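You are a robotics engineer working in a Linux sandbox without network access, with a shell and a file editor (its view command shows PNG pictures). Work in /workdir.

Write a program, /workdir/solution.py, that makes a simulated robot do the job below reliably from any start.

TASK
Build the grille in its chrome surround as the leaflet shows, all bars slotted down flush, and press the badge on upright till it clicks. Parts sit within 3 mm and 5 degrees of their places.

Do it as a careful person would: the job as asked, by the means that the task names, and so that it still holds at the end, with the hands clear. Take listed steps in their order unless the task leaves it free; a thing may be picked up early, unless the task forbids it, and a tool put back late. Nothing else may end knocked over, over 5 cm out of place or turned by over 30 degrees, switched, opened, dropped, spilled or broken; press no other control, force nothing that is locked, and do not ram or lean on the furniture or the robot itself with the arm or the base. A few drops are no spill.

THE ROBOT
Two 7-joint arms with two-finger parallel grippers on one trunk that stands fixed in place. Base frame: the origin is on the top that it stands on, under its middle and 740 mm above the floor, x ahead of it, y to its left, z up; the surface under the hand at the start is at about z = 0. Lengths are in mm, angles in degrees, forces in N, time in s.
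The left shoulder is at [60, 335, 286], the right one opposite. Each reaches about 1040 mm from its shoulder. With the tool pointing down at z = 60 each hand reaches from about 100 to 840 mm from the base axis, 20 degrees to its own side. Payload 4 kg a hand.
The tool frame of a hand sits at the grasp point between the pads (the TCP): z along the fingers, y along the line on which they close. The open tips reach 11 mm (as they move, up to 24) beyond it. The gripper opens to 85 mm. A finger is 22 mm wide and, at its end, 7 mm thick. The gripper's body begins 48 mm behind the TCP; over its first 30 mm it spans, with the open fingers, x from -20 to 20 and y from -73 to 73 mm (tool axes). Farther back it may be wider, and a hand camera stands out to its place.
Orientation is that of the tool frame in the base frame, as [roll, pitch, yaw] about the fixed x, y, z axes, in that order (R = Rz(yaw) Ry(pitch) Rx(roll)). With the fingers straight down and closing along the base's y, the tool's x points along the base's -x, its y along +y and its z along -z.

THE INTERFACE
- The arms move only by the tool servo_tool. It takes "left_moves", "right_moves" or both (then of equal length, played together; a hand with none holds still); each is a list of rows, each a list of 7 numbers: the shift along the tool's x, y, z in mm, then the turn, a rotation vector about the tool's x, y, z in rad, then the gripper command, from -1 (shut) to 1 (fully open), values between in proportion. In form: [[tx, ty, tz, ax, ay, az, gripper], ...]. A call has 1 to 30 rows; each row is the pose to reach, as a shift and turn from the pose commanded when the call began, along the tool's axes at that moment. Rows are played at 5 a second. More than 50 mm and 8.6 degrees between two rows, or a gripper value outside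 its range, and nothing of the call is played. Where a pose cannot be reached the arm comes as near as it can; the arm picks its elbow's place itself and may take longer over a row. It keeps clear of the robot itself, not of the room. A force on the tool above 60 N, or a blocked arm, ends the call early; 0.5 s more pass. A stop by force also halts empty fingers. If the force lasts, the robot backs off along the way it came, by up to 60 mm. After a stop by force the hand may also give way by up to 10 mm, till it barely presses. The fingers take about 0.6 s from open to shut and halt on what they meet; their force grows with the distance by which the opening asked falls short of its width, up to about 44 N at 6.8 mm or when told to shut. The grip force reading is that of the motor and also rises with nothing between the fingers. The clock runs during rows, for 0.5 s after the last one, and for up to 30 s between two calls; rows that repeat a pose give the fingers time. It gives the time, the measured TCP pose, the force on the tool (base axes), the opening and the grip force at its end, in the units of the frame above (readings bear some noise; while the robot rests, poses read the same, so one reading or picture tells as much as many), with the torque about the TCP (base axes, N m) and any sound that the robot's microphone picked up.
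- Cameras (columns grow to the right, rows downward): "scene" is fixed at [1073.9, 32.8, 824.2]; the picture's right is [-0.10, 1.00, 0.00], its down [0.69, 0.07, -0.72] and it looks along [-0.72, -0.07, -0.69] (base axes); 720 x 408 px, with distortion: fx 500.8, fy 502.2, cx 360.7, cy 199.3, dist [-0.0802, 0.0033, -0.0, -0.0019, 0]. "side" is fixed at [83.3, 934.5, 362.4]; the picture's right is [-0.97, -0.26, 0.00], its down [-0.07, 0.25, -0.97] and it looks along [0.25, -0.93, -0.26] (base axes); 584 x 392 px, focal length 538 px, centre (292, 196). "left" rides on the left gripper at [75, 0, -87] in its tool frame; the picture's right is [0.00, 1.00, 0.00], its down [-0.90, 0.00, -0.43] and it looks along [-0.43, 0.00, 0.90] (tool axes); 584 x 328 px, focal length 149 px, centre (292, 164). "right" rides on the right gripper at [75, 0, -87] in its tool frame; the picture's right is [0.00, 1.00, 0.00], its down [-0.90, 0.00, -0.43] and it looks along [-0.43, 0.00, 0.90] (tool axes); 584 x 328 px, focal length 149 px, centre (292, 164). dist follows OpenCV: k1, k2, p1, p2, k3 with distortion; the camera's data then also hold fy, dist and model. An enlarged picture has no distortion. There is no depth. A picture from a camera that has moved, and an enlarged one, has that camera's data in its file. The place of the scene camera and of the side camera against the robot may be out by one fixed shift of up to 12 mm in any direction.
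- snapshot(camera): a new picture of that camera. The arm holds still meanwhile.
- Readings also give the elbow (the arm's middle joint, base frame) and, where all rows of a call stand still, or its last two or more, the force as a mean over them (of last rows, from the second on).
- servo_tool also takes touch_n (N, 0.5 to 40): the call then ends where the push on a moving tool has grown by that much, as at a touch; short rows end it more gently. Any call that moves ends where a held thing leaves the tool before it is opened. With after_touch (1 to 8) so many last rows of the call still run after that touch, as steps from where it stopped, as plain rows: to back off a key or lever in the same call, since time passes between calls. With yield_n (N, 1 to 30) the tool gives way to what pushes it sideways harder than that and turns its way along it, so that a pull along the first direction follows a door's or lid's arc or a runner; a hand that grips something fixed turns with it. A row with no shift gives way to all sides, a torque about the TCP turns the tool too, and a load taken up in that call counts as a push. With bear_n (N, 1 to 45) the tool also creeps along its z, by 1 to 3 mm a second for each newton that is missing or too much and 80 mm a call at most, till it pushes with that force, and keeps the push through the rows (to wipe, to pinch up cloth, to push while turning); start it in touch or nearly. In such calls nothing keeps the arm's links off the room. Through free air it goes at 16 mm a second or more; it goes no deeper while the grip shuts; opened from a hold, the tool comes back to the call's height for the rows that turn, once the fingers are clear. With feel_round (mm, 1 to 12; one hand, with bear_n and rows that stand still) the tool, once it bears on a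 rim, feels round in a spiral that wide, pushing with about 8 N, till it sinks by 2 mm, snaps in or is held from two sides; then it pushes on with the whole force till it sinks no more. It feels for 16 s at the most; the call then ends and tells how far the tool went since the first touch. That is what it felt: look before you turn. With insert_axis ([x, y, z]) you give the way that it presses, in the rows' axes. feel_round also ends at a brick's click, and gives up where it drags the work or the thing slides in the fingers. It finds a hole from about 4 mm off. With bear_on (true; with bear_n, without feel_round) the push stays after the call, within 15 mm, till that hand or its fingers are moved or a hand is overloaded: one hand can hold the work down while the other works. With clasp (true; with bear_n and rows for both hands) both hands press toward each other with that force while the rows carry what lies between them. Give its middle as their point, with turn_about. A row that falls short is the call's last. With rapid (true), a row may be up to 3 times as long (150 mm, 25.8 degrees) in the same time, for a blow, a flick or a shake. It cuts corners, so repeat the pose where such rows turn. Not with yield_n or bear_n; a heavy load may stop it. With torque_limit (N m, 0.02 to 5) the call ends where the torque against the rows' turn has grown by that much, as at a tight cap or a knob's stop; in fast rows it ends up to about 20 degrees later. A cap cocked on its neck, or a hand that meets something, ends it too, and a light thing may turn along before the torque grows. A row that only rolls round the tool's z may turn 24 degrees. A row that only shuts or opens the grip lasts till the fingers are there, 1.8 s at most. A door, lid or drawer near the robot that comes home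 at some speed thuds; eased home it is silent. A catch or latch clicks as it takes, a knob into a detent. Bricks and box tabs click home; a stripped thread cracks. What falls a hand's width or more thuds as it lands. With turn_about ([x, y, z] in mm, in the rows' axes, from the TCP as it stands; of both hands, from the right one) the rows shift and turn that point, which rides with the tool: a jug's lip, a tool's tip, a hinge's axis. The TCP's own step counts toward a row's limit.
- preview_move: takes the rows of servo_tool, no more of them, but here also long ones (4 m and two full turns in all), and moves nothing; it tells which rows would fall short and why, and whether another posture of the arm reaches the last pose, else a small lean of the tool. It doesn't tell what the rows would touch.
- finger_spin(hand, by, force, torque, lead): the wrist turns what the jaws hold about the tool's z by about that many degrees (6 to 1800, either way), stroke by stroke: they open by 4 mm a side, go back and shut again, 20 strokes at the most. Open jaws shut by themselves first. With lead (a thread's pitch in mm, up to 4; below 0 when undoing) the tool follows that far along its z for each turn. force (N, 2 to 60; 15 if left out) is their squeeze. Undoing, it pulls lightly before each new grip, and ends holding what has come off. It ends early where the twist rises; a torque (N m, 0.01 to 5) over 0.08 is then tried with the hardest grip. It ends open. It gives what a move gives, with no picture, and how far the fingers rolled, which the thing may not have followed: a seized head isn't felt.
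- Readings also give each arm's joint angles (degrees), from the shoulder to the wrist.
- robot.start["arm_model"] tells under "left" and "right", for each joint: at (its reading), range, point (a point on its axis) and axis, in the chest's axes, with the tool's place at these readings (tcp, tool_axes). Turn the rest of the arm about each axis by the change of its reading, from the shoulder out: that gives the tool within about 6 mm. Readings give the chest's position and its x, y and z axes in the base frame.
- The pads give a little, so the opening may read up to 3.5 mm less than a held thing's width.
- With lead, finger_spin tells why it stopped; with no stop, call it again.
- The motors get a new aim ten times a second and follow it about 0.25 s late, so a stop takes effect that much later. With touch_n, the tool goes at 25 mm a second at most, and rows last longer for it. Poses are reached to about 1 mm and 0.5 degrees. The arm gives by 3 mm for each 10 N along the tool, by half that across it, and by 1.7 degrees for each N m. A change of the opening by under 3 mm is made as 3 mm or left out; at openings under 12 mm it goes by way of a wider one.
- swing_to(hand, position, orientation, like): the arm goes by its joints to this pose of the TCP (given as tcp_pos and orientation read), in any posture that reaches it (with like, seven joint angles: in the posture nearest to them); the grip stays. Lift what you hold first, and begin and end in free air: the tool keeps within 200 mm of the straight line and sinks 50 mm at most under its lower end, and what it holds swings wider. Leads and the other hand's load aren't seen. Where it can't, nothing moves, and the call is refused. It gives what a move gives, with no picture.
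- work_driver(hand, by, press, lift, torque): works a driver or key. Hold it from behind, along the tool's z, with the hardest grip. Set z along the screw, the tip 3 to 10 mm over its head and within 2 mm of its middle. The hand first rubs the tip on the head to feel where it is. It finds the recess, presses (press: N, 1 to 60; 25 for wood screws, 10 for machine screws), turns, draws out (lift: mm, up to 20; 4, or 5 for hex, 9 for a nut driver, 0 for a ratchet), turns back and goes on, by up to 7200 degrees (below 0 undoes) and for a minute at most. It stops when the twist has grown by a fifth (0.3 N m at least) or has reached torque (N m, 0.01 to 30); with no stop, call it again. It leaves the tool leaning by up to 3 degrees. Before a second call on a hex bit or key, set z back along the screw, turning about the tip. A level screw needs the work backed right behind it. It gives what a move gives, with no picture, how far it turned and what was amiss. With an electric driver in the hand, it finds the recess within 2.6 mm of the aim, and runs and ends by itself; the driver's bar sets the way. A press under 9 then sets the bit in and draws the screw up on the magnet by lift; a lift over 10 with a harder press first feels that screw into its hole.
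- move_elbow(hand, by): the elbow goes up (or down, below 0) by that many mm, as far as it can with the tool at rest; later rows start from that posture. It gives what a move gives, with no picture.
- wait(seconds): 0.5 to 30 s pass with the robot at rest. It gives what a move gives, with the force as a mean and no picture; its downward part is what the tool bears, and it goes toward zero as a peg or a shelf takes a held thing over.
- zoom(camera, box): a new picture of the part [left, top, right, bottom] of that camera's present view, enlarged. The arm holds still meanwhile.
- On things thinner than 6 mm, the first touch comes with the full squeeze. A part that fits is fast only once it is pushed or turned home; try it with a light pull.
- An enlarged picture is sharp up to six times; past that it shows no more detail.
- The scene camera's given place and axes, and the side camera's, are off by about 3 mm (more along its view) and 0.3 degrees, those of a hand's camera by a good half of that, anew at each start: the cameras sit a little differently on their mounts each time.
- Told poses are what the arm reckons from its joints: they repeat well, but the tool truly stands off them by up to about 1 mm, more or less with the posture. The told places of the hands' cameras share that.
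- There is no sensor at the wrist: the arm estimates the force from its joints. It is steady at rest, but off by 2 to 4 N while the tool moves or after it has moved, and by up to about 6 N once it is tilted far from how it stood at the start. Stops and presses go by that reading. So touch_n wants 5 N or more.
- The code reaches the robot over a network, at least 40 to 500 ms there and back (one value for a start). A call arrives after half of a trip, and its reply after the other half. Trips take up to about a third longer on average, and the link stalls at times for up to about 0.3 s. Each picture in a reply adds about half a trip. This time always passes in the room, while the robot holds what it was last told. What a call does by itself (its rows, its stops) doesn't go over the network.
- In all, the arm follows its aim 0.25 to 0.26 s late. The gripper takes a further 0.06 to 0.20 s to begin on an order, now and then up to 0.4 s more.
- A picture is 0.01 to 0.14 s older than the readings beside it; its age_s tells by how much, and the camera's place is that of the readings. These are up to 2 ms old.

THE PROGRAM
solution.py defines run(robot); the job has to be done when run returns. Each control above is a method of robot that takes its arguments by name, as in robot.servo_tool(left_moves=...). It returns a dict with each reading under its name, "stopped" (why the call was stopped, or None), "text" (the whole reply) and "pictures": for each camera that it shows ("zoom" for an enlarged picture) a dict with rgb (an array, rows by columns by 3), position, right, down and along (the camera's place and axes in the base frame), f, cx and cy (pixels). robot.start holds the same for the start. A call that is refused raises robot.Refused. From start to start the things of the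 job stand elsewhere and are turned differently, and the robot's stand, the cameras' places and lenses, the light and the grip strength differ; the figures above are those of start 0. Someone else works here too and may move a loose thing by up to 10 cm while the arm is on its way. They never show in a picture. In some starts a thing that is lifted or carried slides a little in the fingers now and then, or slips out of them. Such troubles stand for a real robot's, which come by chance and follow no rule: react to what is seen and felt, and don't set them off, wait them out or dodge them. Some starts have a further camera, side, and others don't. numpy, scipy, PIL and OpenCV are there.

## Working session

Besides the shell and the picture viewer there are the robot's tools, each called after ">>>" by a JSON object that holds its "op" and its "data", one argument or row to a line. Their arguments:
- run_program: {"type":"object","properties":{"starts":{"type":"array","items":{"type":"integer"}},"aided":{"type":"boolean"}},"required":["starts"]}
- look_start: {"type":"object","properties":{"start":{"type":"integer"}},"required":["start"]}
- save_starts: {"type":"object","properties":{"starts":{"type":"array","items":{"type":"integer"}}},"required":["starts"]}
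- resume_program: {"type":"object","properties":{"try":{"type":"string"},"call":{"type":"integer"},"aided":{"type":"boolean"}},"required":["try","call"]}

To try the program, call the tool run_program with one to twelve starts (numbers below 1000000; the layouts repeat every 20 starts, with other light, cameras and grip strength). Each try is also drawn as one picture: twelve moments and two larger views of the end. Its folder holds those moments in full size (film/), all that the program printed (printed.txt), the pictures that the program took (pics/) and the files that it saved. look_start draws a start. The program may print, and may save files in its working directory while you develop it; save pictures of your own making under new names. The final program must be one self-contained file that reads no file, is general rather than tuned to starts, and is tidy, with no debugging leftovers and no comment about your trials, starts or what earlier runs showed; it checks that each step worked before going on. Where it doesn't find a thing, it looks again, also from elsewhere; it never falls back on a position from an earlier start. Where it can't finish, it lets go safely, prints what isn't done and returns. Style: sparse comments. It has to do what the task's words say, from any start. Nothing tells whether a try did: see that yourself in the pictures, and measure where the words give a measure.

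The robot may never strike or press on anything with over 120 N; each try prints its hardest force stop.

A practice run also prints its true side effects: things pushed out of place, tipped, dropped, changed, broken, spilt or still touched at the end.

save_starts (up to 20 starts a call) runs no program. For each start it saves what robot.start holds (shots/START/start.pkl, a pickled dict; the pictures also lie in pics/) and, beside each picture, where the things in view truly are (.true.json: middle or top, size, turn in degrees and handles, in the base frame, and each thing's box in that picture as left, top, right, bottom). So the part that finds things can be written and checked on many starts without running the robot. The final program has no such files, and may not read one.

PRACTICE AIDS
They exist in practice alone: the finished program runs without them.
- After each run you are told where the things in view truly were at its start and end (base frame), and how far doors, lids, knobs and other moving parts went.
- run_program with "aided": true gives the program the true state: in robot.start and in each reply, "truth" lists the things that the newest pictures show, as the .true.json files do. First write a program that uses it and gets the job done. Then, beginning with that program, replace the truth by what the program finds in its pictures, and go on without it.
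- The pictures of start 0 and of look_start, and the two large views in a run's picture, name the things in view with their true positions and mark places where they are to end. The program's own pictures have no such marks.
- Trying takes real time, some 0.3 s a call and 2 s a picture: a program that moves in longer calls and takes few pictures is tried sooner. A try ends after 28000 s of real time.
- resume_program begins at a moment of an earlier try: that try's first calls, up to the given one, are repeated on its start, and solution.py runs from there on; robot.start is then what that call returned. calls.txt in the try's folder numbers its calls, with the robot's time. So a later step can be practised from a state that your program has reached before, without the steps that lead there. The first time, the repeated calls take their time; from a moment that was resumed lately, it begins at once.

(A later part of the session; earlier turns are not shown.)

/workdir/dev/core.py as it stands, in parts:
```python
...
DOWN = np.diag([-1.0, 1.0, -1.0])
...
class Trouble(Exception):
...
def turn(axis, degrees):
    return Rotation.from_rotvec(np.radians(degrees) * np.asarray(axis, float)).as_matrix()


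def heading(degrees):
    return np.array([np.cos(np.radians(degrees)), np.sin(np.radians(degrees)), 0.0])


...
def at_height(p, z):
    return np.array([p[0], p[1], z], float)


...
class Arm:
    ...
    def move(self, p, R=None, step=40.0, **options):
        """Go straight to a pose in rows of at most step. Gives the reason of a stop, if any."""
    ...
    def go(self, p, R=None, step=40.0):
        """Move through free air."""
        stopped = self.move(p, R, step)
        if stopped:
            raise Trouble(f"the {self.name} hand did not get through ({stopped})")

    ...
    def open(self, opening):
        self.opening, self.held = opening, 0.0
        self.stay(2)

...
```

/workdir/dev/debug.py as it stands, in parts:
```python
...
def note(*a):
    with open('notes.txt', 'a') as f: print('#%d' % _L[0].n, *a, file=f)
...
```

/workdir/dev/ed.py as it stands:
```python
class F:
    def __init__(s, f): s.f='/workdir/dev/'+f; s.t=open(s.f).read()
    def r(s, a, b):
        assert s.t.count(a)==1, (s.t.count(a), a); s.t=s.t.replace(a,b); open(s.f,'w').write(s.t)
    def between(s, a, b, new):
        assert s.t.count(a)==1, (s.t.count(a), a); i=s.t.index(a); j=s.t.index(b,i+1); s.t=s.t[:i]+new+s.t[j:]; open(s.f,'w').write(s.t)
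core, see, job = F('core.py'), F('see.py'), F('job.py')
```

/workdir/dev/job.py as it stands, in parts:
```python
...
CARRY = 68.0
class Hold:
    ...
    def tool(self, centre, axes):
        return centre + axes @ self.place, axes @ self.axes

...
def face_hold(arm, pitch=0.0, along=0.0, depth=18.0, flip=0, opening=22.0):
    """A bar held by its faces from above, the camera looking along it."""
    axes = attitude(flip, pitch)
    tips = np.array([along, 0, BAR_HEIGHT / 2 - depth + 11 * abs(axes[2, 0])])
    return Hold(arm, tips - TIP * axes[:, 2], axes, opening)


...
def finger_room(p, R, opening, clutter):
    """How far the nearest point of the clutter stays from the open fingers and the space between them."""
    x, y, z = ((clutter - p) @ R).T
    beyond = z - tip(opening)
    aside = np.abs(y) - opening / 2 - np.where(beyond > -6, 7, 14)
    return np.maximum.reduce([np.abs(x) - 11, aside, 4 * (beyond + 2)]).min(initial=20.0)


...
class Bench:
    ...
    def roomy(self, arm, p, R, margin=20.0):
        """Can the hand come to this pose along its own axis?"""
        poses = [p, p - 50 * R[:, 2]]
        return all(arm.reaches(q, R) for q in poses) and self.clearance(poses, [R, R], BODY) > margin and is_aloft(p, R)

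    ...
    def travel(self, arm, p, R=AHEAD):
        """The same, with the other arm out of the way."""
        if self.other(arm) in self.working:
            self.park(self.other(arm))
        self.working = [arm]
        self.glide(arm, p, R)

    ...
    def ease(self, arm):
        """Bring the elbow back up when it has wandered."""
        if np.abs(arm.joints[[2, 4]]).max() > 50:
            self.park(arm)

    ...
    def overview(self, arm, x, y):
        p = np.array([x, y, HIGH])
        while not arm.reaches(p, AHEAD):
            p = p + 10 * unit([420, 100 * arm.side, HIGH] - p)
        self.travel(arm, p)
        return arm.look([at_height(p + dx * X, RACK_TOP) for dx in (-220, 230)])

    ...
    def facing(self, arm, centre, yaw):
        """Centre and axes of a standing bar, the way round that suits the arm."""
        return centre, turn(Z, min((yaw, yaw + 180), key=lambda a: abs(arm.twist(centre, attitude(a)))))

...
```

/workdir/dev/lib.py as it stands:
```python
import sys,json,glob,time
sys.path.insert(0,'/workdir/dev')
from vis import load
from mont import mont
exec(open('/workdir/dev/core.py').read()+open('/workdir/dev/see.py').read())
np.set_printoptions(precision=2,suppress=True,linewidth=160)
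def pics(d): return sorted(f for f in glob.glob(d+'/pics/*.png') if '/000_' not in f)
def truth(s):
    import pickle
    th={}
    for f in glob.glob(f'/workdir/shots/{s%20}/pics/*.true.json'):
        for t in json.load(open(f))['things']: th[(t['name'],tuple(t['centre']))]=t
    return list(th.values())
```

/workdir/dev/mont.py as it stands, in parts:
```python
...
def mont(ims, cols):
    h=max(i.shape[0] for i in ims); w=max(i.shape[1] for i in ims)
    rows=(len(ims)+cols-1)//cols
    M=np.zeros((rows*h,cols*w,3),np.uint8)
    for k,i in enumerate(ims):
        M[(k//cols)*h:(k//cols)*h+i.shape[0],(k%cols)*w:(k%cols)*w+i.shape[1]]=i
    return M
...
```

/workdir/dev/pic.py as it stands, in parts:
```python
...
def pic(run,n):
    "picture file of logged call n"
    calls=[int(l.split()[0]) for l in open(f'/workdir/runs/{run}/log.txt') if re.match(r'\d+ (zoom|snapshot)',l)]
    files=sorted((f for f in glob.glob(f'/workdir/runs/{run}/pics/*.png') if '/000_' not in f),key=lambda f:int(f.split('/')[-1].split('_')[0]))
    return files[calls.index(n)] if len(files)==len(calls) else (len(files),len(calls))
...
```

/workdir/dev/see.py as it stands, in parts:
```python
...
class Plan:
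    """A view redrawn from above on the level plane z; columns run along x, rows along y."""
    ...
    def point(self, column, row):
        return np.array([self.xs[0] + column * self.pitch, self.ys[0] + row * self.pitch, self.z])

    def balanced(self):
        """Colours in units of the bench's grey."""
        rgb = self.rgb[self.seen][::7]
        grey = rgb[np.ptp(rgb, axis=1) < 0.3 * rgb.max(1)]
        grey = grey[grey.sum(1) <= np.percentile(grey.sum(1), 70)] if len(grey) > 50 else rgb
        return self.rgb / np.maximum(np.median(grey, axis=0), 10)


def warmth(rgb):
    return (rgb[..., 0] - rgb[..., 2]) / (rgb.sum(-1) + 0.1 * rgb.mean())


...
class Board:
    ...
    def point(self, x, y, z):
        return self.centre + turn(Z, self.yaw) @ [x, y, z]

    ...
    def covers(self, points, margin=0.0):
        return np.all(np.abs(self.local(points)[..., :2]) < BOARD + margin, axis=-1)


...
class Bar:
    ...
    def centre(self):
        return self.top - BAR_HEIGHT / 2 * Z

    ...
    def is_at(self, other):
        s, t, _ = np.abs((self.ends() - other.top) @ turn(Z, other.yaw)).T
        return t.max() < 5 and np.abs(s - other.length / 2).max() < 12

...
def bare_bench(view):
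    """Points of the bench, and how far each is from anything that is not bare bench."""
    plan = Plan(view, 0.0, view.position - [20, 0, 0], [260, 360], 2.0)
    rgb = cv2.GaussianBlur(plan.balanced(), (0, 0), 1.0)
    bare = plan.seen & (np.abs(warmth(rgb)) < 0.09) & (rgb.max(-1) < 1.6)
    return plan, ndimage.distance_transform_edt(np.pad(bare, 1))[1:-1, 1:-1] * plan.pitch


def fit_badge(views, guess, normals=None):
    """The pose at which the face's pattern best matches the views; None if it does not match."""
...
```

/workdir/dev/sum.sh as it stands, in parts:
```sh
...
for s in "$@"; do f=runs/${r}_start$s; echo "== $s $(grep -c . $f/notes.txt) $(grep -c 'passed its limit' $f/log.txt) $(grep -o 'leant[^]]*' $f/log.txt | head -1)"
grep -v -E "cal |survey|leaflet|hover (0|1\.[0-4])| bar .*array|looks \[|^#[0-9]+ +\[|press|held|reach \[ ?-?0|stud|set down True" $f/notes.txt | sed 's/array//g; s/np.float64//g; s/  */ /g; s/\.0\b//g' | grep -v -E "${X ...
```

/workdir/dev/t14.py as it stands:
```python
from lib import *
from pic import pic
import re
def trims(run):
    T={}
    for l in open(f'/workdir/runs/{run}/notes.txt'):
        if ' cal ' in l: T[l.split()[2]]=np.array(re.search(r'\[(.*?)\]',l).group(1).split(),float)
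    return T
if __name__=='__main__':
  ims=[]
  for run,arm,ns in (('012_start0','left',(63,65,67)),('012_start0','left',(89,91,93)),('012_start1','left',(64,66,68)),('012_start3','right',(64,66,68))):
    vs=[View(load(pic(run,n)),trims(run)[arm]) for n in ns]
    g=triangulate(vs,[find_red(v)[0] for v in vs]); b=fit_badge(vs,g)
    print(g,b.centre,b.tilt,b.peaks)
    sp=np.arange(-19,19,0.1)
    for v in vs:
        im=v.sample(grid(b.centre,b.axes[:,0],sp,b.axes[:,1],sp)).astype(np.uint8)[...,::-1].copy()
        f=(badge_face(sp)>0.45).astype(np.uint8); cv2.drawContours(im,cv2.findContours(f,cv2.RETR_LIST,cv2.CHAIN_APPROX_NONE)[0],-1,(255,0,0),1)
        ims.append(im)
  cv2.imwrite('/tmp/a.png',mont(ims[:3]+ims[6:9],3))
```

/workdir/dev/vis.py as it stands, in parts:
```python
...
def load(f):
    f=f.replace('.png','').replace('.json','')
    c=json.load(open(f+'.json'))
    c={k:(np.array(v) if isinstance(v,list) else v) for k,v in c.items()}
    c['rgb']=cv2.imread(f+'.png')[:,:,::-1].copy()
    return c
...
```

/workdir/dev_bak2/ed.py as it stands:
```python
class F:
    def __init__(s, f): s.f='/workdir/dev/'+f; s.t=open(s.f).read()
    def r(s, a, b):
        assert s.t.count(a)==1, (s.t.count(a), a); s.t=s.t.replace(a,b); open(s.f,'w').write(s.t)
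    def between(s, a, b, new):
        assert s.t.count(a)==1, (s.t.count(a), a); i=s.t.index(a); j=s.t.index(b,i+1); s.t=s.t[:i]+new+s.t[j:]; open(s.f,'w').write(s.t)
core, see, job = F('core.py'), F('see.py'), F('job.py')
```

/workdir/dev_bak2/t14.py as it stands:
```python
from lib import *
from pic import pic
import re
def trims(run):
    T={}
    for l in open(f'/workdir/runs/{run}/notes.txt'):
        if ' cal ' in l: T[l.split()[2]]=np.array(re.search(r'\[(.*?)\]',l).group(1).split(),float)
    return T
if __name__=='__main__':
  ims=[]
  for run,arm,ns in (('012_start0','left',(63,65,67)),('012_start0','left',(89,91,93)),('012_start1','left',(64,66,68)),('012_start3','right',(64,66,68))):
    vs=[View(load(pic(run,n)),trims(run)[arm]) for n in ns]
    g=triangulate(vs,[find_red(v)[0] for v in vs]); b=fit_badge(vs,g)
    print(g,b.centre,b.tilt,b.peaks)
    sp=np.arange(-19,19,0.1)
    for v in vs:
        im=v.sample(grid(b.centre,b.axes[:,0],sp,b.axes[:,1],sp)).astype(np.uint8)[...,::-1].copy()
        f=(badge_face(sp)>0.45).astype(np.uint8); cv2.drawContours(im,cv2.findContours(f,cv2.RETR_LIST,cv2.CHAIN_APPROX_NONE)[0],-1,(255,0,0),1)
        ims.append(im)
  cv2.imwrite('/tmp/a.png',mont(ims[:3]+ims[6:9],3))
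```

>>> {"op": "run_program", "data": {
  "starts": [29,30,31,32,33,34,35,36],
  "aided": true
}}

```text
start 29: the program ran to its end; ended at 3261 s after 1790 calls; force stops 0; side effects: none; picture: runs/024_start29/film.png
truly, at the start (base frame, mm): long grille bar middle [381.0, -368.0, 20.0], turned 15.0 degrees; long grille bar middle [390.0, -400.0, 20.0], turned 15.0 degrees; long grille bar middle [398.0, -432.0, 20.0], turned 15.0 degrees; long grille bar middle [407.0, -464.0, 20.0], turned 15.0 degrees; grille cross bar middle [275.0, 323.0, 20.0], turned -6.0 degrees; grille cross bar middle [271.0, 290.0, 20.0], turned -6.0 degrees; grille cross bar middle [268.0, 257.0, 20.0], turned -6.0 degrees; grille cross bar middle [264.0, 224.0, 20.0], turned -6.0 degrees; grille cross bar middle [441.0, 348.0, 20.0], turned 31.0 degrees; grille cross bar middle [458.0, 320.0, 20.0], turned 31.0 degrees; grille cross bar middle [475.0, 291.0, 20.0], turned 31.0 degrees; grille cross bar middle [492.0, 263.0, 20.0], turned 31.0 degrees; grille badge middle [318.0, -291.0, 10.0], turned 27.0 degrees; grille leaflet middle [599.0, -37.0, 133.0], turned -91.0 degrees; drilled block middle [455.0, -220.0, 9.0], turned -90.0 degrees; slotted block middle [394.0, -416.0, 9.0], turned 15.0 degrees
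truly, at the end (base frame, mm): long grille bar middle [382.0, -368.0, 20.0], turned 15.0 degrees; long grille bar middle [289.0, -252.0, 44.0], turned 61.0 degrees; long grille bar middle [398.0, -432.0, 20.0], turned 15.0 degrees; long grille bar middle [407.0, -464.0, 20.0], turned 15.0 degrees; grille cross bar middle [275.0, 323.0, 20.0], turned -6.0 degrees; grille cross bar middle [271.0, 290.0, 20.0], turned -6.0 degrees; grille cross bar middle [268.0, 257.0, 20.0], turned -6.0 degrees; grille cross bar middle [264.0, 224.0, 20.0], turned -6.0 degrees; grille cross bar middle [441.0, 348.0, 20.0], turned 31.0 degrees; grille cross bar middle [458.0, 320.0, 20.0], turned 31.0 degrees; grille cross bar middle [475.0, 291.0, 20.0], turned 31.0 degrees; grille cross bar middle [492.0, 263.0, 20.0], turned 31.0 degrees; grille badge middle [318.0, -291.0, 10.0], turned 27.0 degrees; slotted block middle [394.0, -416.0, 9.0], turned 15.0 degrees; slotted block middle [270.0, 273.0, 9.0], turned -6.0 degrees; grille leaflet middle [599.0, -37.0, 133.0], turned -91.0 degrees

Trouble: no room was found on the bench
Trouble: no room was found on the bench
Trouble: no room was found on the bench
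Trouble: a fallen 386 mm bar could not be stood up
Trouble: no room was found on the bench
Trouble: no room was found on the bench
Trouble: no room was found on the bench
Trouble: no room was found on the bench
Trouble: no room was found on the bench
Trouble: no room was found on the bench
Trouble: no room was found on the bench
Trouble: no room was found on the bench
Trouble: a fallen 386 mm bar could not be stood up
Trouble: no room was found on the bench
Trouble: no room was found on the bench
Trouble: no room was found on the bench
Trouble: no room was found on the bench
Trouble: no room was found on the bench
Trouble: no room was found on the bench
Trouble: no room was found on the bench
Trouble: no room was found on the bench
Trouble: a fallen 386 mm bar could not be stood up
Trouble: no room was found on the bench
Trouble: no room was found on the bench
Trouble: no room was found on the bench
Trouble: no room was found on the bench
Trouble: no room was found on the bench
Trouble: no room was found on the bench
Trouble: no room was found on the bench
Trouble: no room was found on the bench
Trouble: a fallen 386 mm bar could not be stood up
Trouble: no room was found on the bench
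Trouble: no room was found on the bench
Trouble: no room was found on the bench
Trouble: no room was found on the bench
Trouble: no room was found on the bench
Trouble: no room was found on the bench
Trouble: no room was found on the bench
Trouble: no room was found on the bench
Trouble: a fallen 386 mm bar could not be stood up
Trouble: no room was found on the bench
Trouble: no room was found on the bench
Trouble: no room was found on the bench
Trouble: no room was found on the bench
Trouble: no room was found on the bench
Trouble: no room was found on the bench
Trouble: no room was found on the bench
Trouble: no room was found on the bench
Trouble: a fallen 386 mm bar could not be stood up
Trouble: no room was found on the bench
Trouble: no room was found on the bench
Trouble: no room was found on the bench
Trouble: no room was found on the bench
Trouble: no room was found on the bench
Trouble: no room was found on the bench
Trouble: no room was found on the bench
Trouble: no room was found on the bench
Trouble: a fallen 386 mm bar could not be stood up
Trouble: a 386 mm bar would not go in
Not done: 0 of 12 bars are in, and the badge is not rightly on.

start 30: the program ran to its end; ended at 764 s after 422 calls; force stops 0; side effects: none; picture: runs/024_start30/film.png
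truly, at the start (base frame, mm): long grille bar middle [326.0, -340.0, 20.0], turned 12.0 degrees; long grille bar middle [333.0, -372.0, 20.0], turned 12.0 degrees; long grille bar middle [339.0, -404.0, 20.0], turned 12.0 degrees; long grille bar middle [346.0, -437.0, 20.0], turned 12.0 degrees; grille cross bar middle [220.0, 354.0, 20.0], turned 25.0 degrees; grille cross bar middle [234.0, 324.0, 20.0], turned 25.0 degrees; grille cross bar middle [248.0, 294.0, 20.0], turned 25.0 degrees; grille cross bar middle [262.0, 264.0, 20.0], turned 25.0 degrees; grille cross bar middle [487.0, 339.0, 20.0], turned 11.0 degrees; grille cross bar middle [493.0, 307.0, 20.0], turned 11.0 degrees; grille cross bar middle [500.0, 275.0, 20.0], turned 11.0 degrees; grille cross bar middle [507.0, 242.0, 20.0], turned 11.0 degrees; grille badge middle [525.0, -293.0, 11.0], turned 96.0 degrees; drilled block middle [505.0, -220.0, 9.0], turned -90.0 degrees; slotted block middle [336.0, -388.0, 9.0], turned 12.0 degrees; grille leaflet middle [661.0, -102.0, 133.0], turned -91.0 degrees
truly, at the end (base frame, mm): long grille bar middle [281.0, -50.0, 28.0], turned 90.0 degrees; long grille bar middle [317.0, -51.0, 28.0], turned 90.0 degrees; long grille bar middle [389.0, -50.0, 28.0], turned 90.0 degrees; long grille bar middle [353.0, -51.0, 28.0], turned 90.0 degrees; grille cross bar middle [335.0, 16.0, 28.0], turned 0.0 degrees; grille cross bar middle [336.0, 104.0, 28.0], turned 0.0 degrees; grille cross bar middle [335.0, -28.0, 28.0], turned 0.0 degrees; grille cross bar middle [335.0, 60.0, 28.0], turned 0.0 degrees; grille cross bar middle [336.0, -161.0, 28.0], turned 0.0 degrees; grille cross bar middle [335.0, -72.0, 28.0], turned 0.0 degrees; grille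 cross bar middle [335.0, -205.0, 28.0], turned 0.0 degrees; grille cross bar middle [336.0, -116.0, 28.0], turned 0.0 degrees; grille badge middle [431.0, -50.0, 49.0], turned -90.0 degrees; grille leaflet middle [661.0, -102.0, 133.0], turned -91.0 degrees; drilled block middle [505.0, -220.0, 9.0], turned -90.0 degrees; slotted block middle [241.0, 309.0, 9.0], turned 25.0 degrees
Done: all bars are down and the badge has clicked on.

start 31: the program ran to its end; ended at 812 s after 430 calls; force stops 0; side effects: none; picture: runs/024_start31/film.png
truly, at the start (base frame, mm): long grille bar middle [502.0, -274.0, 20.0], turned 13.0 degrees; long grille bar middle [509.0, -306.0, 20.0], turned 13.0 degrees; long grille bar middle [516.0, -339.0, 20.0], turned 13.0 degrees; long grille bar middle [524.0, -371.0, 20.0], turned 13.0 degrees; grille cross bar middle [236.0, 372.0, 20.0], turned 8.0 degrees; grille cross bar middle [241.0, 339.0, 20.0], turned 8.0 degrees; grille cross bar middle [245.0, 306.0, 20.0], turned 8.0 degrees; grille cross bar middle [249.0, 273.0, 20.0], turned 8.0 degrees; grille cross bar middle [507.0, 397.0, 20.0], turned -17.0 degrees; grille cross bar middle [497.0, 365.0, 20.0], turned -17.0 degrees; grille cross bar middle [488.0, 334.0, 20.0], turned -17.0 degrees; grille cross bar middle [478.0, 302.0, 20.0], turned -17.0 degrees; grille badge middle [458.0, -64.0, 10.0], turned -44.0 degrees; drilled block middle [505.0, -170.0, 9.0], turned -90.0 degrees; slotted block middle [513.0, -323.0, 9.0], turned 13.0 degrees; grille leaflet middle [659.0, -1.0, 133.0], turned -89.0 degrees
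truly, at the end (base frame, mm): long grille bar middle [281.0, 0.0, 28.0], turned 90.0 degrees; long grille bar middle [317.0, -1.0, 28.0], turned 90.0 degrees; long grille bar middle [389.0, 0.0, 28.0], turned 90.0 degrees; long grille bar middle [353.0, -1.0, 28.0], turned 90.0 degrees; grille cross bar middle [336.0, 66.0, 28.0], turned 0.0 degrees; grille cross bar middle [336.0, 154.0, 28.0], turned 0.0 degrees; grille cross bar middle [336.0, 22.0, 28.0], turned 0.0 degrees; grille cross bar middle [335.0, 110.0, 28.0], turned 0.0 degrees; grille cross bar middle [336.0, -110.0, 28.0], turned 0.0 degrees; grille cross bar middle [336.0, -22.0, 28.0], turned 0.0 degrees; grille cross bar middle [336.0, -155.0, 28.0], turned 0.0 degrees; grille cross bar middle [336.0, -67.0, 28.0], turned 0.0 degrees; grille badge middle [431.0, 0.0, 49.0], turned -91.0 degrees; grille leaflet middle [659.0, -1.0, 133.0], turned -89.0 degrees; drilled block middle [505.0, -170.0, 9.0], turned -90.0 degrees; slotted block middle [513.0, -323.0, 9.0], turned 13.0 degrees
Done: all bars are down and the badge has clicked on.

start 32: the program ran to its end; ended at 866 s after 402 calls; force stops 0; side effects: none; picture: runs/024_start32/film.png
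truly, at the start (base frame, mm): long grille bar middle [359.0, -356.0, 20.0], turned 0.0 degrees; long grille bar middle [360.0, -389.0, 20.0], turned 0.0 degrees; long grille bar middle [360.0, -422.0, 20.0], turned 0.0 degrees; long grille bar middle [360.0, -455.0, 20.0], turned 0.0 degrees; grille cross bar middle [309.0, 312.0, 20.0], turned -5.0 degrees; grille cross bar middle [306.0, 279.0, 20.0], turned -5.0 degrees; grille cross bar middle [304.0, 246.0, 20.0], turned -5.0 degrees; grille cross bar middle [301.0, 213.0, 20.0], turned -5.0 degrees; grille cross bar middle [515.0, 321.0, 20.0], turned -29.0 degrees; grille cross bar middle [499.0, 292.0, 20.0], turned -29.0 degrees; grille cross bar middle [483.0, 264.0, 20.0], turned -29.0 degrees; grille cross bar middle [468.0, 235.0, 20.0], turned -29.0 degrees; grille badge middle [517.0, -512.0, 11.0], turned -167.0 degrees; slotted block middle [360.0, -406.0, 9.0], turned 0.0 degrees; grille leaflet middle [654.0, -100.0, 133.0], turned -90.0 degrees; drilled block middle [505.0, -270.0, 9.0], turned -90.0 degrees
truly, at the end (base frame, mm): long grille bar middle [281.0, -101.0, 28.0], turned 90.0 degrees; long grille bar middle [317.0, -101.0, 28.0], turned 90.0 degrees; long grille bar middle [389.0, -101.0, 28.0], turned 90.0 degrees; long grille bar middle [353.0, -100.0, 28.0], turned 90.0 degrees; grille cross bar middle [336.0, -34.0, 28.0], turned 0.0 degrees; grille cross bar middle [335.0, 54.0, 28.0], turned 0.0 degrees; grille cross bar middle [335.0, -78.0, 28.0], turned 0.0 degrees; grille cross bar middle [336.0, 10.0, 28.0], turned 0.0 degrees; grille cross bar middle [335.0, -210.0, 28.0], turned 0.0 degrees; grille cross bar middle [335.0, -122.0, 28.0], turned 0.0 degrees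; grille cross bar middle [336.0, -255.0, 28.0], turned 0.0 degrees; grille cross bar middle [335.0, -166.0, 28.0], turned 0.0 degrees; grille badge middle [431.0, -100.0, 49.0], turned -90.0 degrees; slotted block middle [360.0, -406.0, 9.0], turned 0.0 degrees; grille leaflet middle [654.0, -100.0, 133.0], turned -90.0 degrees; drilled block middle [505.0, -270.0, 9.0], turned -90.0 degrees
Done: all bars are down and the badge has clicked on.

start 33: the program ran to its end; ended at 614 s after 295 calls; force stops 0; side effects: none; picture: runs/024_start33/film.png
truly, at the start (base frame, mm): long grille bar middle [402.0, -278.0, 20.0], turned 21.0 degrees; long grille bar middle [414.0, -309.0, 20.0], turned 21.0 degrees; long grille bar middle [426.0, -340.0, 20.0], turned 21.0 degrees; long grille bar middle [438.0, -370.0, 20.0], turned 21.0 degrees; grille cross bar middle [323.0, 377.0, 20.0], turned -31.0 degrees; grille cross bar middle [306.0, 349.0, 20.0], turned -31.0 degrees; grille cross bar middle [289.0, 320.0, 20.0], turned -31.0 degrees; grille cross bar middle [272.0, 292.0, 20.0], turned -31.0 degrees; grille cross bar middle [517.0, 381.0, 20.0], turned -18.0 degrees; grille cross bar middle [506.0, 350.0, 20.0], turned -18.0 degrees; grille cross bar middle [496.0, 319.0, 20.0], turned -18.0 degrees; grille cross bar middle [486.0, 287.0, 20.0], turned -18.0 degrees; grille badge middle [486.0, -12.0, 11.0], turned -113.0 degrees; slotted block middle [501.0, 334.0, 9.0], turned -18.0 degrees; grille leaflet middle [652.0, 12.0, 133.0], turned -92.0 degrees; drilled block middle [505.0, -170.0, 9.0], turned -90.0 degrees
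truly, at the end (base frame, mm): long grille bar middle [281.0, 0.0, 28.0], turned 90.0 degrees; long grille bar middle [317.0, 0.0, 28.0], turned 90.0 degrees; long grille bar middle [392.0, -451.0, 12.0], turned 15.0 degrees; long grille bar middle [353.0, 1.0, 28.0], turned 90.0 degrees; grille cross bar middle [323.0, 377.0, 20.0], turned -31.0 degrees; grille cross bar middle [306.0, 349.0, 20.0], turned -31.0 degrees; grille cross bar middle [289.0, 320.0, 20.0], turned -31.0 degrees; grille cross bar middle [272.0, 292.0, 20.0], turned -31.0 degrees; grille cross bar middle [517.0, 381.0, 20.0], turned -18.0 degrees; grille cross bar middle [506.0, 350.0, 20.0], turned -18.0 degrees; grille cross bar middle [496.0, 319.0, 20.0], turned -18.0 degrees; grille cross bar middle [486.0, 287.0, 20.0], turned -18.0 degrees; grille badge middle [486.0, -12.0, 11.0], turned -113.0 degrees; slotted block middle [420.0, -325.0, 9.0], turned 21.0 degrees; slotted block middle [297.0, 335.0, 9.0], turned -31.0 degrees; slotted block middle [501.0, 334.0, 9.0], turned -18.0 degrees
Trouble: a part slipped out of the fingers
Trouble: a part slipped out of the fingers
Trouble: a part slipped out of the fingers
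Trouble: a 286 mm bar would not go in
Not done: 3 of 12 bars are in, and the badge is not rightly on.

start 34: the program ran to its end; ended at 745 s after 407 calls; force stops 0; side effects: none; picture: runs/024_start34/film.png
truly, at the start (base frame, mm): long grille bar middle [324.0, -342.0, 20.0], turned 8.0 degrees; long grille bar middle [328.0, -375.0, 20.0], turned 8.0 degrees; long grille bar middle [333.0, -408.0, 20.0], turned 8.0 degrees; long grille bar middle [337.0, -440.0, 20.0], turned 8.0 degrees; grille cross bar middle [232.0, 361.0, 20.0], turned 1.0 degrees; grille cross bar middle [232.0, 328.0, 20.0], turned 1.0 degrees; grille cross bar middle [232.0, 295.0, 20.0], turned 1.0 degrees; grille cross bar middle [233.0, 262.0, 20.0], turned 1.0 degrees; grille cross bar middle [446.0, 406.0, 20.0], turned 29.0 degrees; grille cross bar middle [462.0, 377.0, 20.0], turned 29.0 degrees; grille cross bar middle [478.0, 349.0, 20.0], turned 29.0 degrees; grille cross bar middle [494.0, 320.0, 20.0], turned 29.0 degrees; grille badge middle [510.0, 143.0, 11.0], turned -153.0 degrees; drilled block middle [505.0, -170.0, 9.0], turned -90.0 degrees; grille leaflet middle [654.0, 0.0, 133.0], turned -90.0 degrees; slotted block middle [470.0, 363.0, 9.0], turned 29.0 degrees
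truly, at the end (base frame, mm): long grille bar middle [281.0, 0.0, 28.0], turned 90.0 degrees; long grille bar middle [317.0, -1.0, 28.0], turned 90.0 degrees; long grille bar middle [389.0, -1.0, 28.0], turned 90.0 degrees; long grille bar middle [353.0, -1.0, 28.0], turned 90.0 degrees; grille cross bar middle [335.0, 65.0, 28.0], turned 0.0 degrees; grille cross bar middle [335.0, 153.0, 28.0], turned 0.0 degrees; grille cross bar middle [335.0, 21.0, 28.0], turned 0.0 degrees; grille cross bar middle [336.0, 109.0, 28.0], turned 0.0 degrees; grille cross bar middle [336.0, -111.0, 28.0], turned 0.0 degrees; grille cross bar middle [335.0, -23.0, 28.0], turned 0.0 degrees; grille cross bar middle [335.0, -155.0, 28.0], turned 0.0 degrees; grille cross bar middle [335.0, -67.0, 28.0], turned 0.0 degrees; grille badge middle [431.0, 0.0, 49.0], turned -90.0 degrees; slotted block middle [331.0, -392.0, 9.0], turned 8.0 degrees; grille leaflet middle [654.0, 0.0, 133.0], turned -90.0 degrees; drilled block middle [505.0, -170.0, 9.0], turned -90.0 degrees
Done: all bars are down and the badge has clicked on.

start 35: the program ran to its end; ended at 779 s after 401 calls; force stops 0; side effects: none; picture: runs/024_start35/film.png
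truly, at the start (base frame, mm): long grille bar middle [403.0, -364.0, 20.0], turned 6.0 degrees; long grille bar middle [407.0, -397.0, 20.0], turned 6.0 degrees; long grille bar middle [410.0, -429.0, 20.0], turned 6.0 degrees; long grille bar middle [414.0, -462.0, 20.0], turned 6.0 degrees; grille cross bar middle [253.0, 320.0, 20.0], turned 23.0 degrees; grille cross bar middle [266.0, 290.0, 20.0], turned 23.0 degrees; grille cross bar middle [279.0, 259.0, 20.0], turned 23.0 degrees; grille cross bar middle [292.0, 229.0, 20.0], turned 23.0 degrees; grille cross bar middle [495.0, 256.0, 20.0], turned 36.0 degrees; grille cross bar middle [514.0, 230.0, 20.0], turned 36.0 degrees; grille cross bar middle [534.0, 203.0, 20.0], turned 36.0 degrees; grille cross bar middle [553.0, 176.0, 20.0], turned 36.0 degrees; grille badge middle [516.0, -526.0, 11.0], turned -79.0 degrees; slotted block middle [408.0, -413.0, 9.0], turned 6.0 degrees; drilled block middle [505.0, -270.0, 9.0], turned -90.0 degrees; grille leaflet middle [657.0, -103.0, 133.0], turned -91.0 degrees
truly, at the end (base frame, mm): long grille bar middle [281.0, -101.0, 28.0], turned 90.0 degrees; long grille bar middle [317.0, -101.0, 28.0], turned 90.0 degrees; long grille bar middle [389.0, -101.0, 28.0], turned 90.0 degrees; long grille bar middle [353.0, -100.0, 28.0], turned 90.0 degrees; grille cross bar middle [336.0, -34.0, 28.0], turned 0.0 degrees; grille cross bar middle [335.0, 53.0, 28.0], turned 0.0 degrees; grille cross bar middle [335.0, -78.0, 28.0], turned 0.0 degrees; grille cross bar middle [336.0, 10.0, 28.0], turned 0.0 degrees; grille cross bar middle [335.0, -210.0, 28.0], turned 0.0 degrees; grille cross bar middle [335.0, -122.0, 28.0], turned 0.0 degrees; grille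 cross bar middle [335.0, -255.0, 28.0], turned 0.0 degrees; grille cross bar middle [335.0, -166.0, 28.0], turned 0.0 degrees; grille badge middle [431.0, -100.0, 49.0], turned -90.0 degrees; slotted block middle [408.0, -413.0, 9.0], turned 6.0 degrees; grille leaflet middle [657.0, -103.0, 133.0], turned -91.0 degrees; drilled block middle [505.0, -270.0, 9.0], turned -90.0 degrees
Done: all bars are down and the badge has clicked on.

start 36: the program ran to its end; ended at 814 s after 412 calls; force stops 0; side effects: none; picture: runs/024_start36/film.png
truly, at the start (base frame, mm): long grille bar middle [280.0, -383.0, 20.0], turned 10.0 degrees; long grille bar middle [286.0, -416.0, 20.0], turned 10.0 degrees; long grille bar middle [292.0, -448.0, 20.0], turned 10.0 degrees; long grille bar middle [298.0, -481.0, 20.0], turned 10.0 degrees; grille cross bar middle [225.0, 287.0, 20.0], turned -27.0 degrees; grille cross bar middle [210.0, 257.0, 20.0], turned -27.0 degrees; grille cross bar middle [194.0, 228.0, 20.0], turned -27.0 degrees; grille cross bar middle [179.0, 199.0, 20.0], turned -27.0 degrees; grille cross bar middle [479.0, 301.0, 20.0], turned -27.0 degrees; grille cross bar middle [464.0, 271.0, 20.0], turned -27.0 degrees; grille cross bar middle [448.0, 242.0, 20.0], turned -27.0 degrees; grille cross bar middle [433.0, 213.0, 20.0], turned -27.0 degrees; grille badge middle [496.0, -88.0, 11.0], turned -125.0 degrees; grille leaflet middle [654.0, -100.0, 133.0], turned -90.0 degrees; drilled block middle [505.0, -270.0, 9.0], turned -90.0 degrees; slotted block middle [289.0, -432.0, 9.0], turned 10.0 degrees
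truly, at the end (base frame, mm): long grille bar middle [281.0, -101.0, 28.0], turned 90.0 degrees; long grille bar middle [317.0, -101.0, 28.0], turned 90.0 degrees; long grille bar middle [389.0, -100.0, 28.0], turned 90.0 degrees; long grille bar middle [353.0, -101.0, 28.0], turned 90.0 degrees; grille cross bar middle [336.0, -35.0, 28.0], turned 0.0 degrees; grille cross bar middle [335.0, 53.0, 28.0], turned 0.0 degrees; grille cross bar middle [335.0, -79.0, 28.0], turned 0.0 degrees; grille cross bar middle [336.0, 9.0, 28.0], turned 0.0 degrees; grille cross bar middle [335.0, -211.0, 28.0], turned 0.0 degrees; grille cross bar middle [335.0, -123.0, 28.0], turned 0.0 degrees; grille cross bar middle [335.0, -256.0, 28.0], turned 0.0 degrees; grille cross bar middle [335.0, -167.0, 28.0], turned 0.0 degrees; grille badge middle [431.0, -100.0, 49.0], turned -90.0 degrees; slotted block middle [289.0, -430.0, 9.0], turned 10.0 degrees; grille leaflet middle [654.0, -100.0, 133.0], turned -90.0 degrees; drilled block middle [505.0, -270.0, 9.0], turned -90.0 degrees
Done: all bars are down and the badge has clicked on.
```

```bash
cd /workdir; cp -r dev dev_bak3 2>/dev/null; for s in 29 33; do echo == $s; grep -v -E "cal |survey|leaflet" runs/024_start$s/notes.txt | sed 's/array//g; s/np.float64//g; s/  */ /g; s/\.0\b//g' | cut -c1-170 | if [ $s = 29 ]; then head -12; else tail -32; fi; done
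```

```text
== 29
#63 bar (386, -18, 0, 90) right [ 0. 0. 18.] (([ 389.88, -400.4 , 32. ]), 14.66, (387.21))
#67 hover 0.18
#73 TROUBLE a part slipped out of the fingers
#88 stray False [ 289.71 -252.38 44.82] 61 [-0. -1. -0.] 0.8 [([289, -252, 44], 61, 90), ([407, -464, 20], 15, 0)]
#88 odd hold ('right', ([ 0. , -22.5, 0. ]), ([ 1., -0., 0.])) 15.747825067308
#96 TROUBLE no room was found on the bench
#111 stray False [ 289.67 -252.42 45.8 ] 61 [ 0. -1. -0.] 0.84 [([289, -252, 44], 61, 90), ([407, -464, 20], 15, 0)]
#111 odd hold ('right', ([ 0. , -22.5, 0. ]), ([ 1., -0., 0.])) 19.892738564440165
#119 TROUBLE no room was found on the bench
#134 stray False [ 289.78 -252.68 46.18] 61 [ 0. -1. 0.] 0.85 [([289, -252, 44], 61, 90), ([407, -464, 20], 15, 0)]
#134 odd hold ('right', ([ 0. , -22.5, 0. ]), ([ 1., -0., 0.])) 20
#143 TROUBLE no room was found on the bench
== 33
#88 hover 0.3
#92 TROUBLE a part slipped out of the fingers
#103 stray True [ 438.22 -371.25 20.55] 22 [-0. 0. 1.] 0.58 [([317, 0, 28], 90, 0), ([437, -371, 20], 21, 0)]
#120 odd hold ('right', ([ 0., 0., 22.]), ([ 1., -0., 0.])) 9.940890709734887
#133 reach [0.05 0.21 0.15]
#140 set down True [ 184.23 -110.41 12. ] [-0.03 -0.39 2.3 ] [0.8 0. 1.6]
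#146 bar (386, 18, 0, 90) right [ 0. 0. 18.] (([ 185.08, -111.57, 24. ]), -89.71, (388.3))
#150 hover 0.63
#158 [-0.19 0.06 0.1 ]
#165 looks [ 0.09 0.25 -0.05 -0.8 ]
#169 bar (286, -54, 0, 90) right [ 0. 0. 18.] (([ 402.98, -278.25, 32. ]), 21.51, (287.25))
#173 hover 0.32
#181 [-0.24 -0.14 0. ]
#188 looks [ 0.21 0.24 -0.12 -0.23]
#192 bar (286, 54, 0, 90) right [ 0. 0. 18.] (([ 426.85, -340.37, 32. ]), 21.48, (287.43))
#196 hover 0.5
#200 TROUBLE a part slipped out of the fingers
#211 stray True [ 427.26 -340.36 20.71] 22 [-0.01 -0. 1. ] 0.74 [([281, 0, 28], 90, 0), ([426, -341, 20], 22, 0)]
#211 odd hold ('right', ([ 0., 0., 22.]), ([ 1., -0., 0.])) 10.045213893786396
#220 reach [ 0.02 -0.2 0. ]
#226 set down True [ 394.93 -450.41 12. ] [-0.03 0.11 1. ] [1. 0.5 2.9]
#232 bar (286, 54, 0, 90) right [ 0. 0. 18.] (([ 393.55, -451.27, 24. ]), 14.97, (287.14))
#236 hover 0.23
#240 TROUBLE a part slipped out of the fingers
#251 stray True [ 392.92 -451.19 13.62] 15 [-0. 0. 1.] 0.8 [([281, 0, 28], 90, 0), ([392, -451, 12], 15, 0)]
#255 bar (286, 54, 0, 90) right [ 0. 0. 18.] None
#265 stray True [ 393.13 -451.18 13.61] 15 [-0. -0. 1.] 0.79 [([281, 0, 28], 90, 0), ([392, -451, 12], 15, 0)]
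#269 bar (286, 54, 0, 90) right [ 0. 0. 18.] None
#279 stray True [ 393. -451.33 13.53] 15 [-0. -0. 1.] 0.8 [([281, 0, 28], 90, 0), ([392, -451, 12], 15, 0)]
#283 bar (286, 54, 0, 90) right [ 0. 0. 18.] None
#293 stray True [ 393.14 -451.04 13.47] 15 [-0. 0. 1.] 0.8 [([281, 0, 28], 90, 0), ([392, -451, 12], 15, 0)]
#293 TROUBLE a 286 mm bar would not go in
```

```bash
cd /workdir/dev; sed -n '/^def measure_bar/,/^def /p' see.py; python3 - <<'E'
from t14 import *
import glob
ims=[load(pic('024_start33',n))['rgb'][...,::-1] for n in (231,232,254,255)]
L=[l for l in open('/workdir/runs/024_start29/log.txt') if 'zoom' in l]
ns=[int(l.split()[0]) for l in L if 74<int(l.split()[0])<97]; print(ns)
ims+=[load(pic('024_start29',n))['rgb'][...,::-1] for n in (ns[0],ns[-3])]
cv2.imwrite('/tmp/a.png',mont(ims,2))
E
```

```text
def measure_bar(views, guess):
    """Refine a bar from views that hold its first and its last end."""
    along, half = heading(guess.yaw), guess.length / 2
    span = min(half, 90)
    line = fit_line(trace_top(views[0], guess.top, along, 6 - half, span - half)
                    + trace_top(views[-1], guess.top, along, half - span, half - 6), along)
    if line is None:
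        return None
    along = line[1]
    middle = line[0] + along * ((guess.top - line[0]) @ along)
    back, ahead = (find_end(view, middle + d * half * along, d * along) for view, d in ((views[0], -1), (views[-1], 1)))
    if back is None or ahead is None:
        return None
    return Bar(middle + along * (ahead - back) / 2, bearing(along), guess.length + back + ahead)


def calibrate(sightings, board):
[77, 80, 84, 88, 92, 94, 96]
```

View /tmp/a.png

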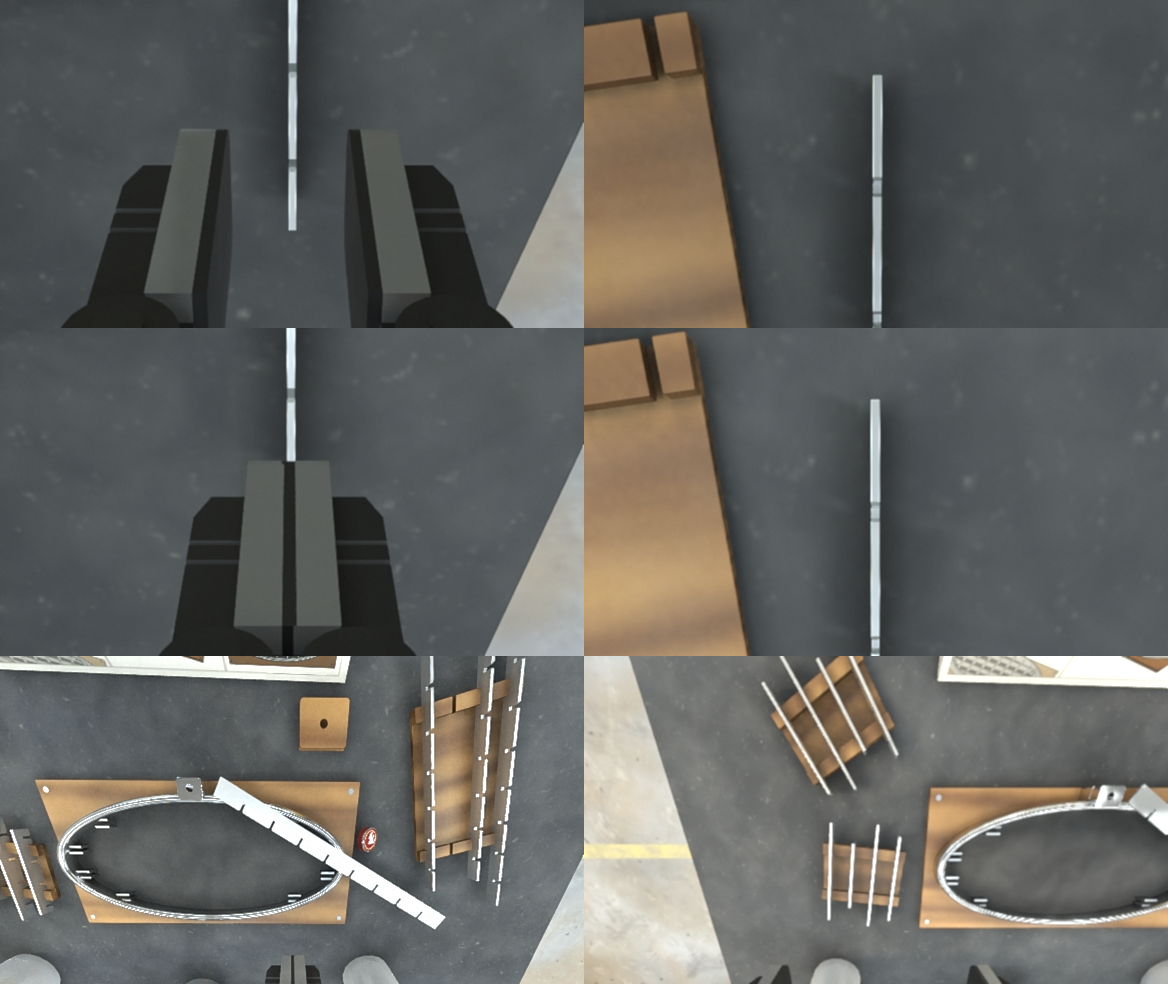

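```bash
cd /workdir/dev; python3 - <<'E'
from ed import *
see.between('def bare_bench(view):','def fit_badge(','''def bare_bench(views):
    """Points of the bench and how far each is from anything else, each judged in the nearest view."""
    bare, nearest = False, 380.0
    for view in views:
        plan = Plan(view, 0.0, [440, 0], [330, 680], 2.0)
        distance = np.where(plan.seen, np.linalg.norm((plan.points - view.position)[..., :2], axis=-1), np.inf)
        plan.seen = distance < nearest
        if plan.seen.sum() > 1000:
            rgb = cv2.GaussianBlur(plan.rgb / Plan(view, 0.0, view.position, 260, 4.0).grey(), (0, 0), 1.0)
            bare = np.where(plan.seen, (np.abs(warmth(rgb)) < 0.09) & (rgb.max(-1) < 1.6), bare)
            nearest = np.minimum(distance, nearest)
    return plan, ndimage.distance_transform_edt(np.pad(bare, 1))[1:-1, 1:-1] * plan.pitch


''')
E
sed -n '/def balanced/,/^def /p' see.py
```

```text
    def balanced(self):
        """Colours in units of the bench's grey."""
        rgb = self.rgb[self.seen][::7]
        grey = rgb[np.ptp(rgb, axis=1) < 0.3 * rgb.max(1)]
        grey = grey[grey.sum(1) <= np.percentile(grey.sum(1), 70)] if len(grey) > 50 else rgb
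        return self.rgb / np.maximum(np.median(grey, axis=0), 10)


def warmth(rgb):
```

```bash
cd /workdir/dev; python3 - <<'E'
from ed import *
see.between('def bare_bench(views):','def fit_badge(','''def bare_bench(views):
    """Points of the bench and how far each is from anything else, each judged in the nearest view."""
    bare, nearest = False, np.inf
    for view in views:
        plan = Plan(view, 0.0, [440, 0], [330, 680], 2.0)
        distance = np.linalg.norm((plan.points - view.position)[..., :2], axis=-1)
        plan.seen &= (distance < 370) & (plan.points[..., 0] > view.position[0] - 275)
        rgb, best = cv2.GaussianBlur(plan.balanced(), (0, 0), 1.0), plan.seen & (distance < nearest)
        bare = np.where(best, (np.abs(warmth(rgb)) < 0.09) & (rgb.max(-1) < 1.6), bare)
        nearest = np.where(best, distance, nearest)
    return plan, ndimage.distance_transform_edt(np.pad(bare, 1))[1:-1, 1:-1] * plan.pitch


''')
job.between('    def bare_spots(self','    def facing(self','''    def spots_in(self, views, length, room):
        """Places (centre, yaw) with this much bare bench round a line of that length."""
        plan, free = bare_bench(views)
        for bar in self.bars:
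            s, t, _ = np.moveaxis(np.abs((plan.points - bar.top) @ turn(Z, bar.yaw)), -1, 0)
            free[(s < bar.length / 2 + room) & (t < room)] = 0
        free[self.board.covers(plan.points, room) | (plan.points[..., 0] < 150)] = 0
        centres = plan.points[::6, ::6][free[::6, ::6] > room]
        for yaw in range(0, 180, 10) if length else [0]:
            lines = centres[:, None] + np.linspace(-0.5, 0.5, 21)[:, None] * length * heading(yaw)
            index = ((lines - plan.point(0, 0))[..., 1::-1] / plan.pitch).transpose(2, 0, 1)
            clear = ndimage.map_coordinates(free, index, order=0).min(1, initial=np.inf) > room
            yield from ((centre, yaw) for centre in centres[clear])

    def bare_spots(self, arm, near, length, room):
        """Such places within this arm's reach, the nearest first; with less room if there are few."""
        views, stations = [], [(max(near[0] - 55, 280), near[1])] + [(x, y * arm.side) for y in (430, 100) for x in (280, 500)]
        for share in [1.0] * len(stations) + [0.75, 0.55]:
            if len(views) < len(stations):
                views.append(self.overview(arm, *stations[len(views)]))
            spots = [spot for spot in self.spots_in(views, length, share * room) if spot[0][1] * arm.side > -200
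                     and self.roomy(arm, spot[0] + 40 * Z, self.facing(arm, *spot)[1] @ DOWN, 40)]
            note("spots", arm.name, len(views), share, len(spots))
            if len(spots) > (100 if len(views) < len(stations) else 10):
                break
        if not spots:
            raise Trouble("no room was found on the bench")
        return sorted(spots, key=lambda spot: np.linalg.norm(spot[0] - near))

''')
job.r('''            bench.ease(hold.arm)
            bar = self.inspect''','''            bench.ease(hold.arm)
            hold.arm.open(hold.opening)
            bar = self.inspect''')
job.r('''        arm.open(hold.opening)
        self.bench.travel(arm, p + 45 * Z, R)
        stretch''','''        self.bench.travel(arm, p + 45 * Z, R)
        stretch''')
job.r('''        arm.go(p + (CARRY - centre[2]) * Z, R, step=10)
        return True
''','''        self.bench.homes.append(bar)
        arm.go(p + (CARRY - centre[2]) * Z, R, step=10)
        return True
''')
job.r("self.boards, self.bars, self.seated, self.snags, self.working = {}, [], [], [], []","self.boards, self.bars, self.homes, self.seated, self.snags, self.working = {}, [], [], [], [], []")
job.r('''            if level and finger_room(*face_hold(None).tool(bar.centre(), turn(Z, bar.yaw)), 22, clutter) > 2:
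''','''            roomy = finger_room(*face_hold(None).tool(bar.centre(), turn(Z, bar.yaw)), 22, clutter) > 2
            if level and (roomy or any(bar.is_at(home) for home in bench.homes)):
''')
job.r('''        for _ in range(10):
            bench.snags = []''','''        for _ in range(24):
            bench.snags = []''')
job.r('''        for _ in range(14):
            try:
                arm, badge''','''        for _ in range(24):
            try:
                arm, badge''')
job.r('''                    arm.open(arm.held + 14)
            with suppress(Trouble):
                arm.move(at_height(arm.aim, max(arm.aim[2], 115)), step=15)
''','''                    arm.open(arm.held + 14)
            with suppress(Trouble):
                arm.move(at_height(arm.aim, max(arm.aim[2], 115)), step=15)
                arm.open(max(arm.opening, 40))
''')
E
cat cfg.py e6.py drops.py | head -80; cat e9.py | head -40
```

```text
EVERY, COUNT, BADGE = 3, 12, 1

def run(robot):
    B = Bench(robot); B.locate()
    for A in (B.right, B.left): B.calibrate(A); B.survey(A)
    G = Grille(B)
    rng = np.random.default_rng(int(abs(B.left.trim[0]) * 1e6))
    carry = B.carry; armed = [False]
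    def dropping(hold, centre, axes, load):
        if not armed[0]: return carry(hold, centre, axes, load)
        armed[0] = False; A = hold.arm; path = []
        A.go = lambda p, R, step: path.append((p, R))
        carry(hold, centre, axes, load); del A.go
        d = np.linalg.norm(path[0][0] - A.aim); n = int(rng.integers(1, 11))
        sh = np.minimum(np.cumsum(np.r_[0.3, 0.7, np.ones(12)])[:n + 3] * min(22, d / 8) / d, 1)
        P, Q = A.course((A.aim, A.aim_axes), path[0], sh)
        g = 2 * (A.held + 12) / 85 - 1
        rows = np.column_stack([(P - A.aim) @ A.aim_axes, Rotation.from_matrix(A.aim_axes.T @ Q).as_rotvec(), np.where(np.arange(len(P)) < n - 1, -1, g)])
        A.read(robot.servo_tool(**{A.name + '_moves': rows.tolist()})); A.aim, A.aim_axes, A.opening, A.held = A.p, A.R, A.held + 12, 0
        note('DROPPED', n); raise Slipped('injected')
    B.carry = dropping
    first = rng.integers(EVERY)
    try:
        for k, place in enumerate(PLACES[:COUNT]):
            armed[0] = k % EVERY == first
            G.fit(place)
        if BADGE:
            armed[0] = BADGE > 1
            Emblem(B).fit()
        print('ALL DONE')
    except Trouble as t: print('FAILED', t)
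import pickle,glob,sys
sys.path.insert(0,'/workdir/dev')
from pic import pic
S=[]
for d in sorted(glob.glob('/workdir/runs/011_start*'),key=lambda d:int(d.split('start')[1])):
    for s in pickle.load(open(d+'/drops.pkl','rb')):
        s['run']=d.split('/')[-1]; s['files']=[pic(s['run'],n) for n in s['idx']]; S.append(s)

def drop(A, P, Q, n):
    g = 2 * (A.held + 12) / 85 - 1
    rows = np.column_stack([(P - A.aim) @ A.aim_axes, Rotation.from_matrix(A.aim_axes.T @ Q).as_rotvec(), np.where(np.arange(len(P)) < n - 1, -1, g)])
    A.read(A.robot.servo_tool(**{A.name + '_moves': rows.tolist()})); A.aim, A.aim_axes, A.opening, A.held = A.p, A.R, A.held + 12, 0
    note('DROPPED', n, A.p.round()); raise Slipped('injected')

def run(robot):
    B = Bench(robot); B.locate()
    for A in (B.right, B.left): B.calibrate(A); B.survey(A)
    rng = np.random.default_rng(int(abs(B.left.trim[0]) * 1e6))
    E = Emblem(B); insert = E.insert; left = [3]
    class Again(Exception): pass
    def dropping(hold):
        if not left[0]: return insert(hold)
        left[0] -= 1; A = hold.arm
        c, axes = E.socket(A)
        p = c + [rng.uniform(0, 60), rng.uniform(-150, 150), 60]
        R = turn(heading(rng.uniform(0, 360)), rng.uniform(10, 40)) @ A.aim_axes
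        for k in range(20):
            if B.roomy(A, p, R, 30): break
            R = turn(heading(rng.uniform(0, 360)), rng.uniform(10, 40)) @ AHEAD
        B.carry(hold, *Hold.thing(type('H', (), dict(arm=type('A', (), dict(p=p, R=R)), axes=hold.axes, place=hold.place))), E.STUD)
        P, Q = A.course((A.aim, A.aim_axes), (A.aim + rng.uniform(0, 40) * heading(rng.uniform(90, 270)), A.aim_axes), np.linspace(0.2, 1, 5))
        try: drop(A, P, Q, 1)
        except Slipped as s: B.let_go(s); raise Again
    E.insert = dropping
    try:
        while True:
            try: E.fit(); break
            except Again: pass
        print('ALL DONE')
    except Trouble as t: print('FAILED', t)
```

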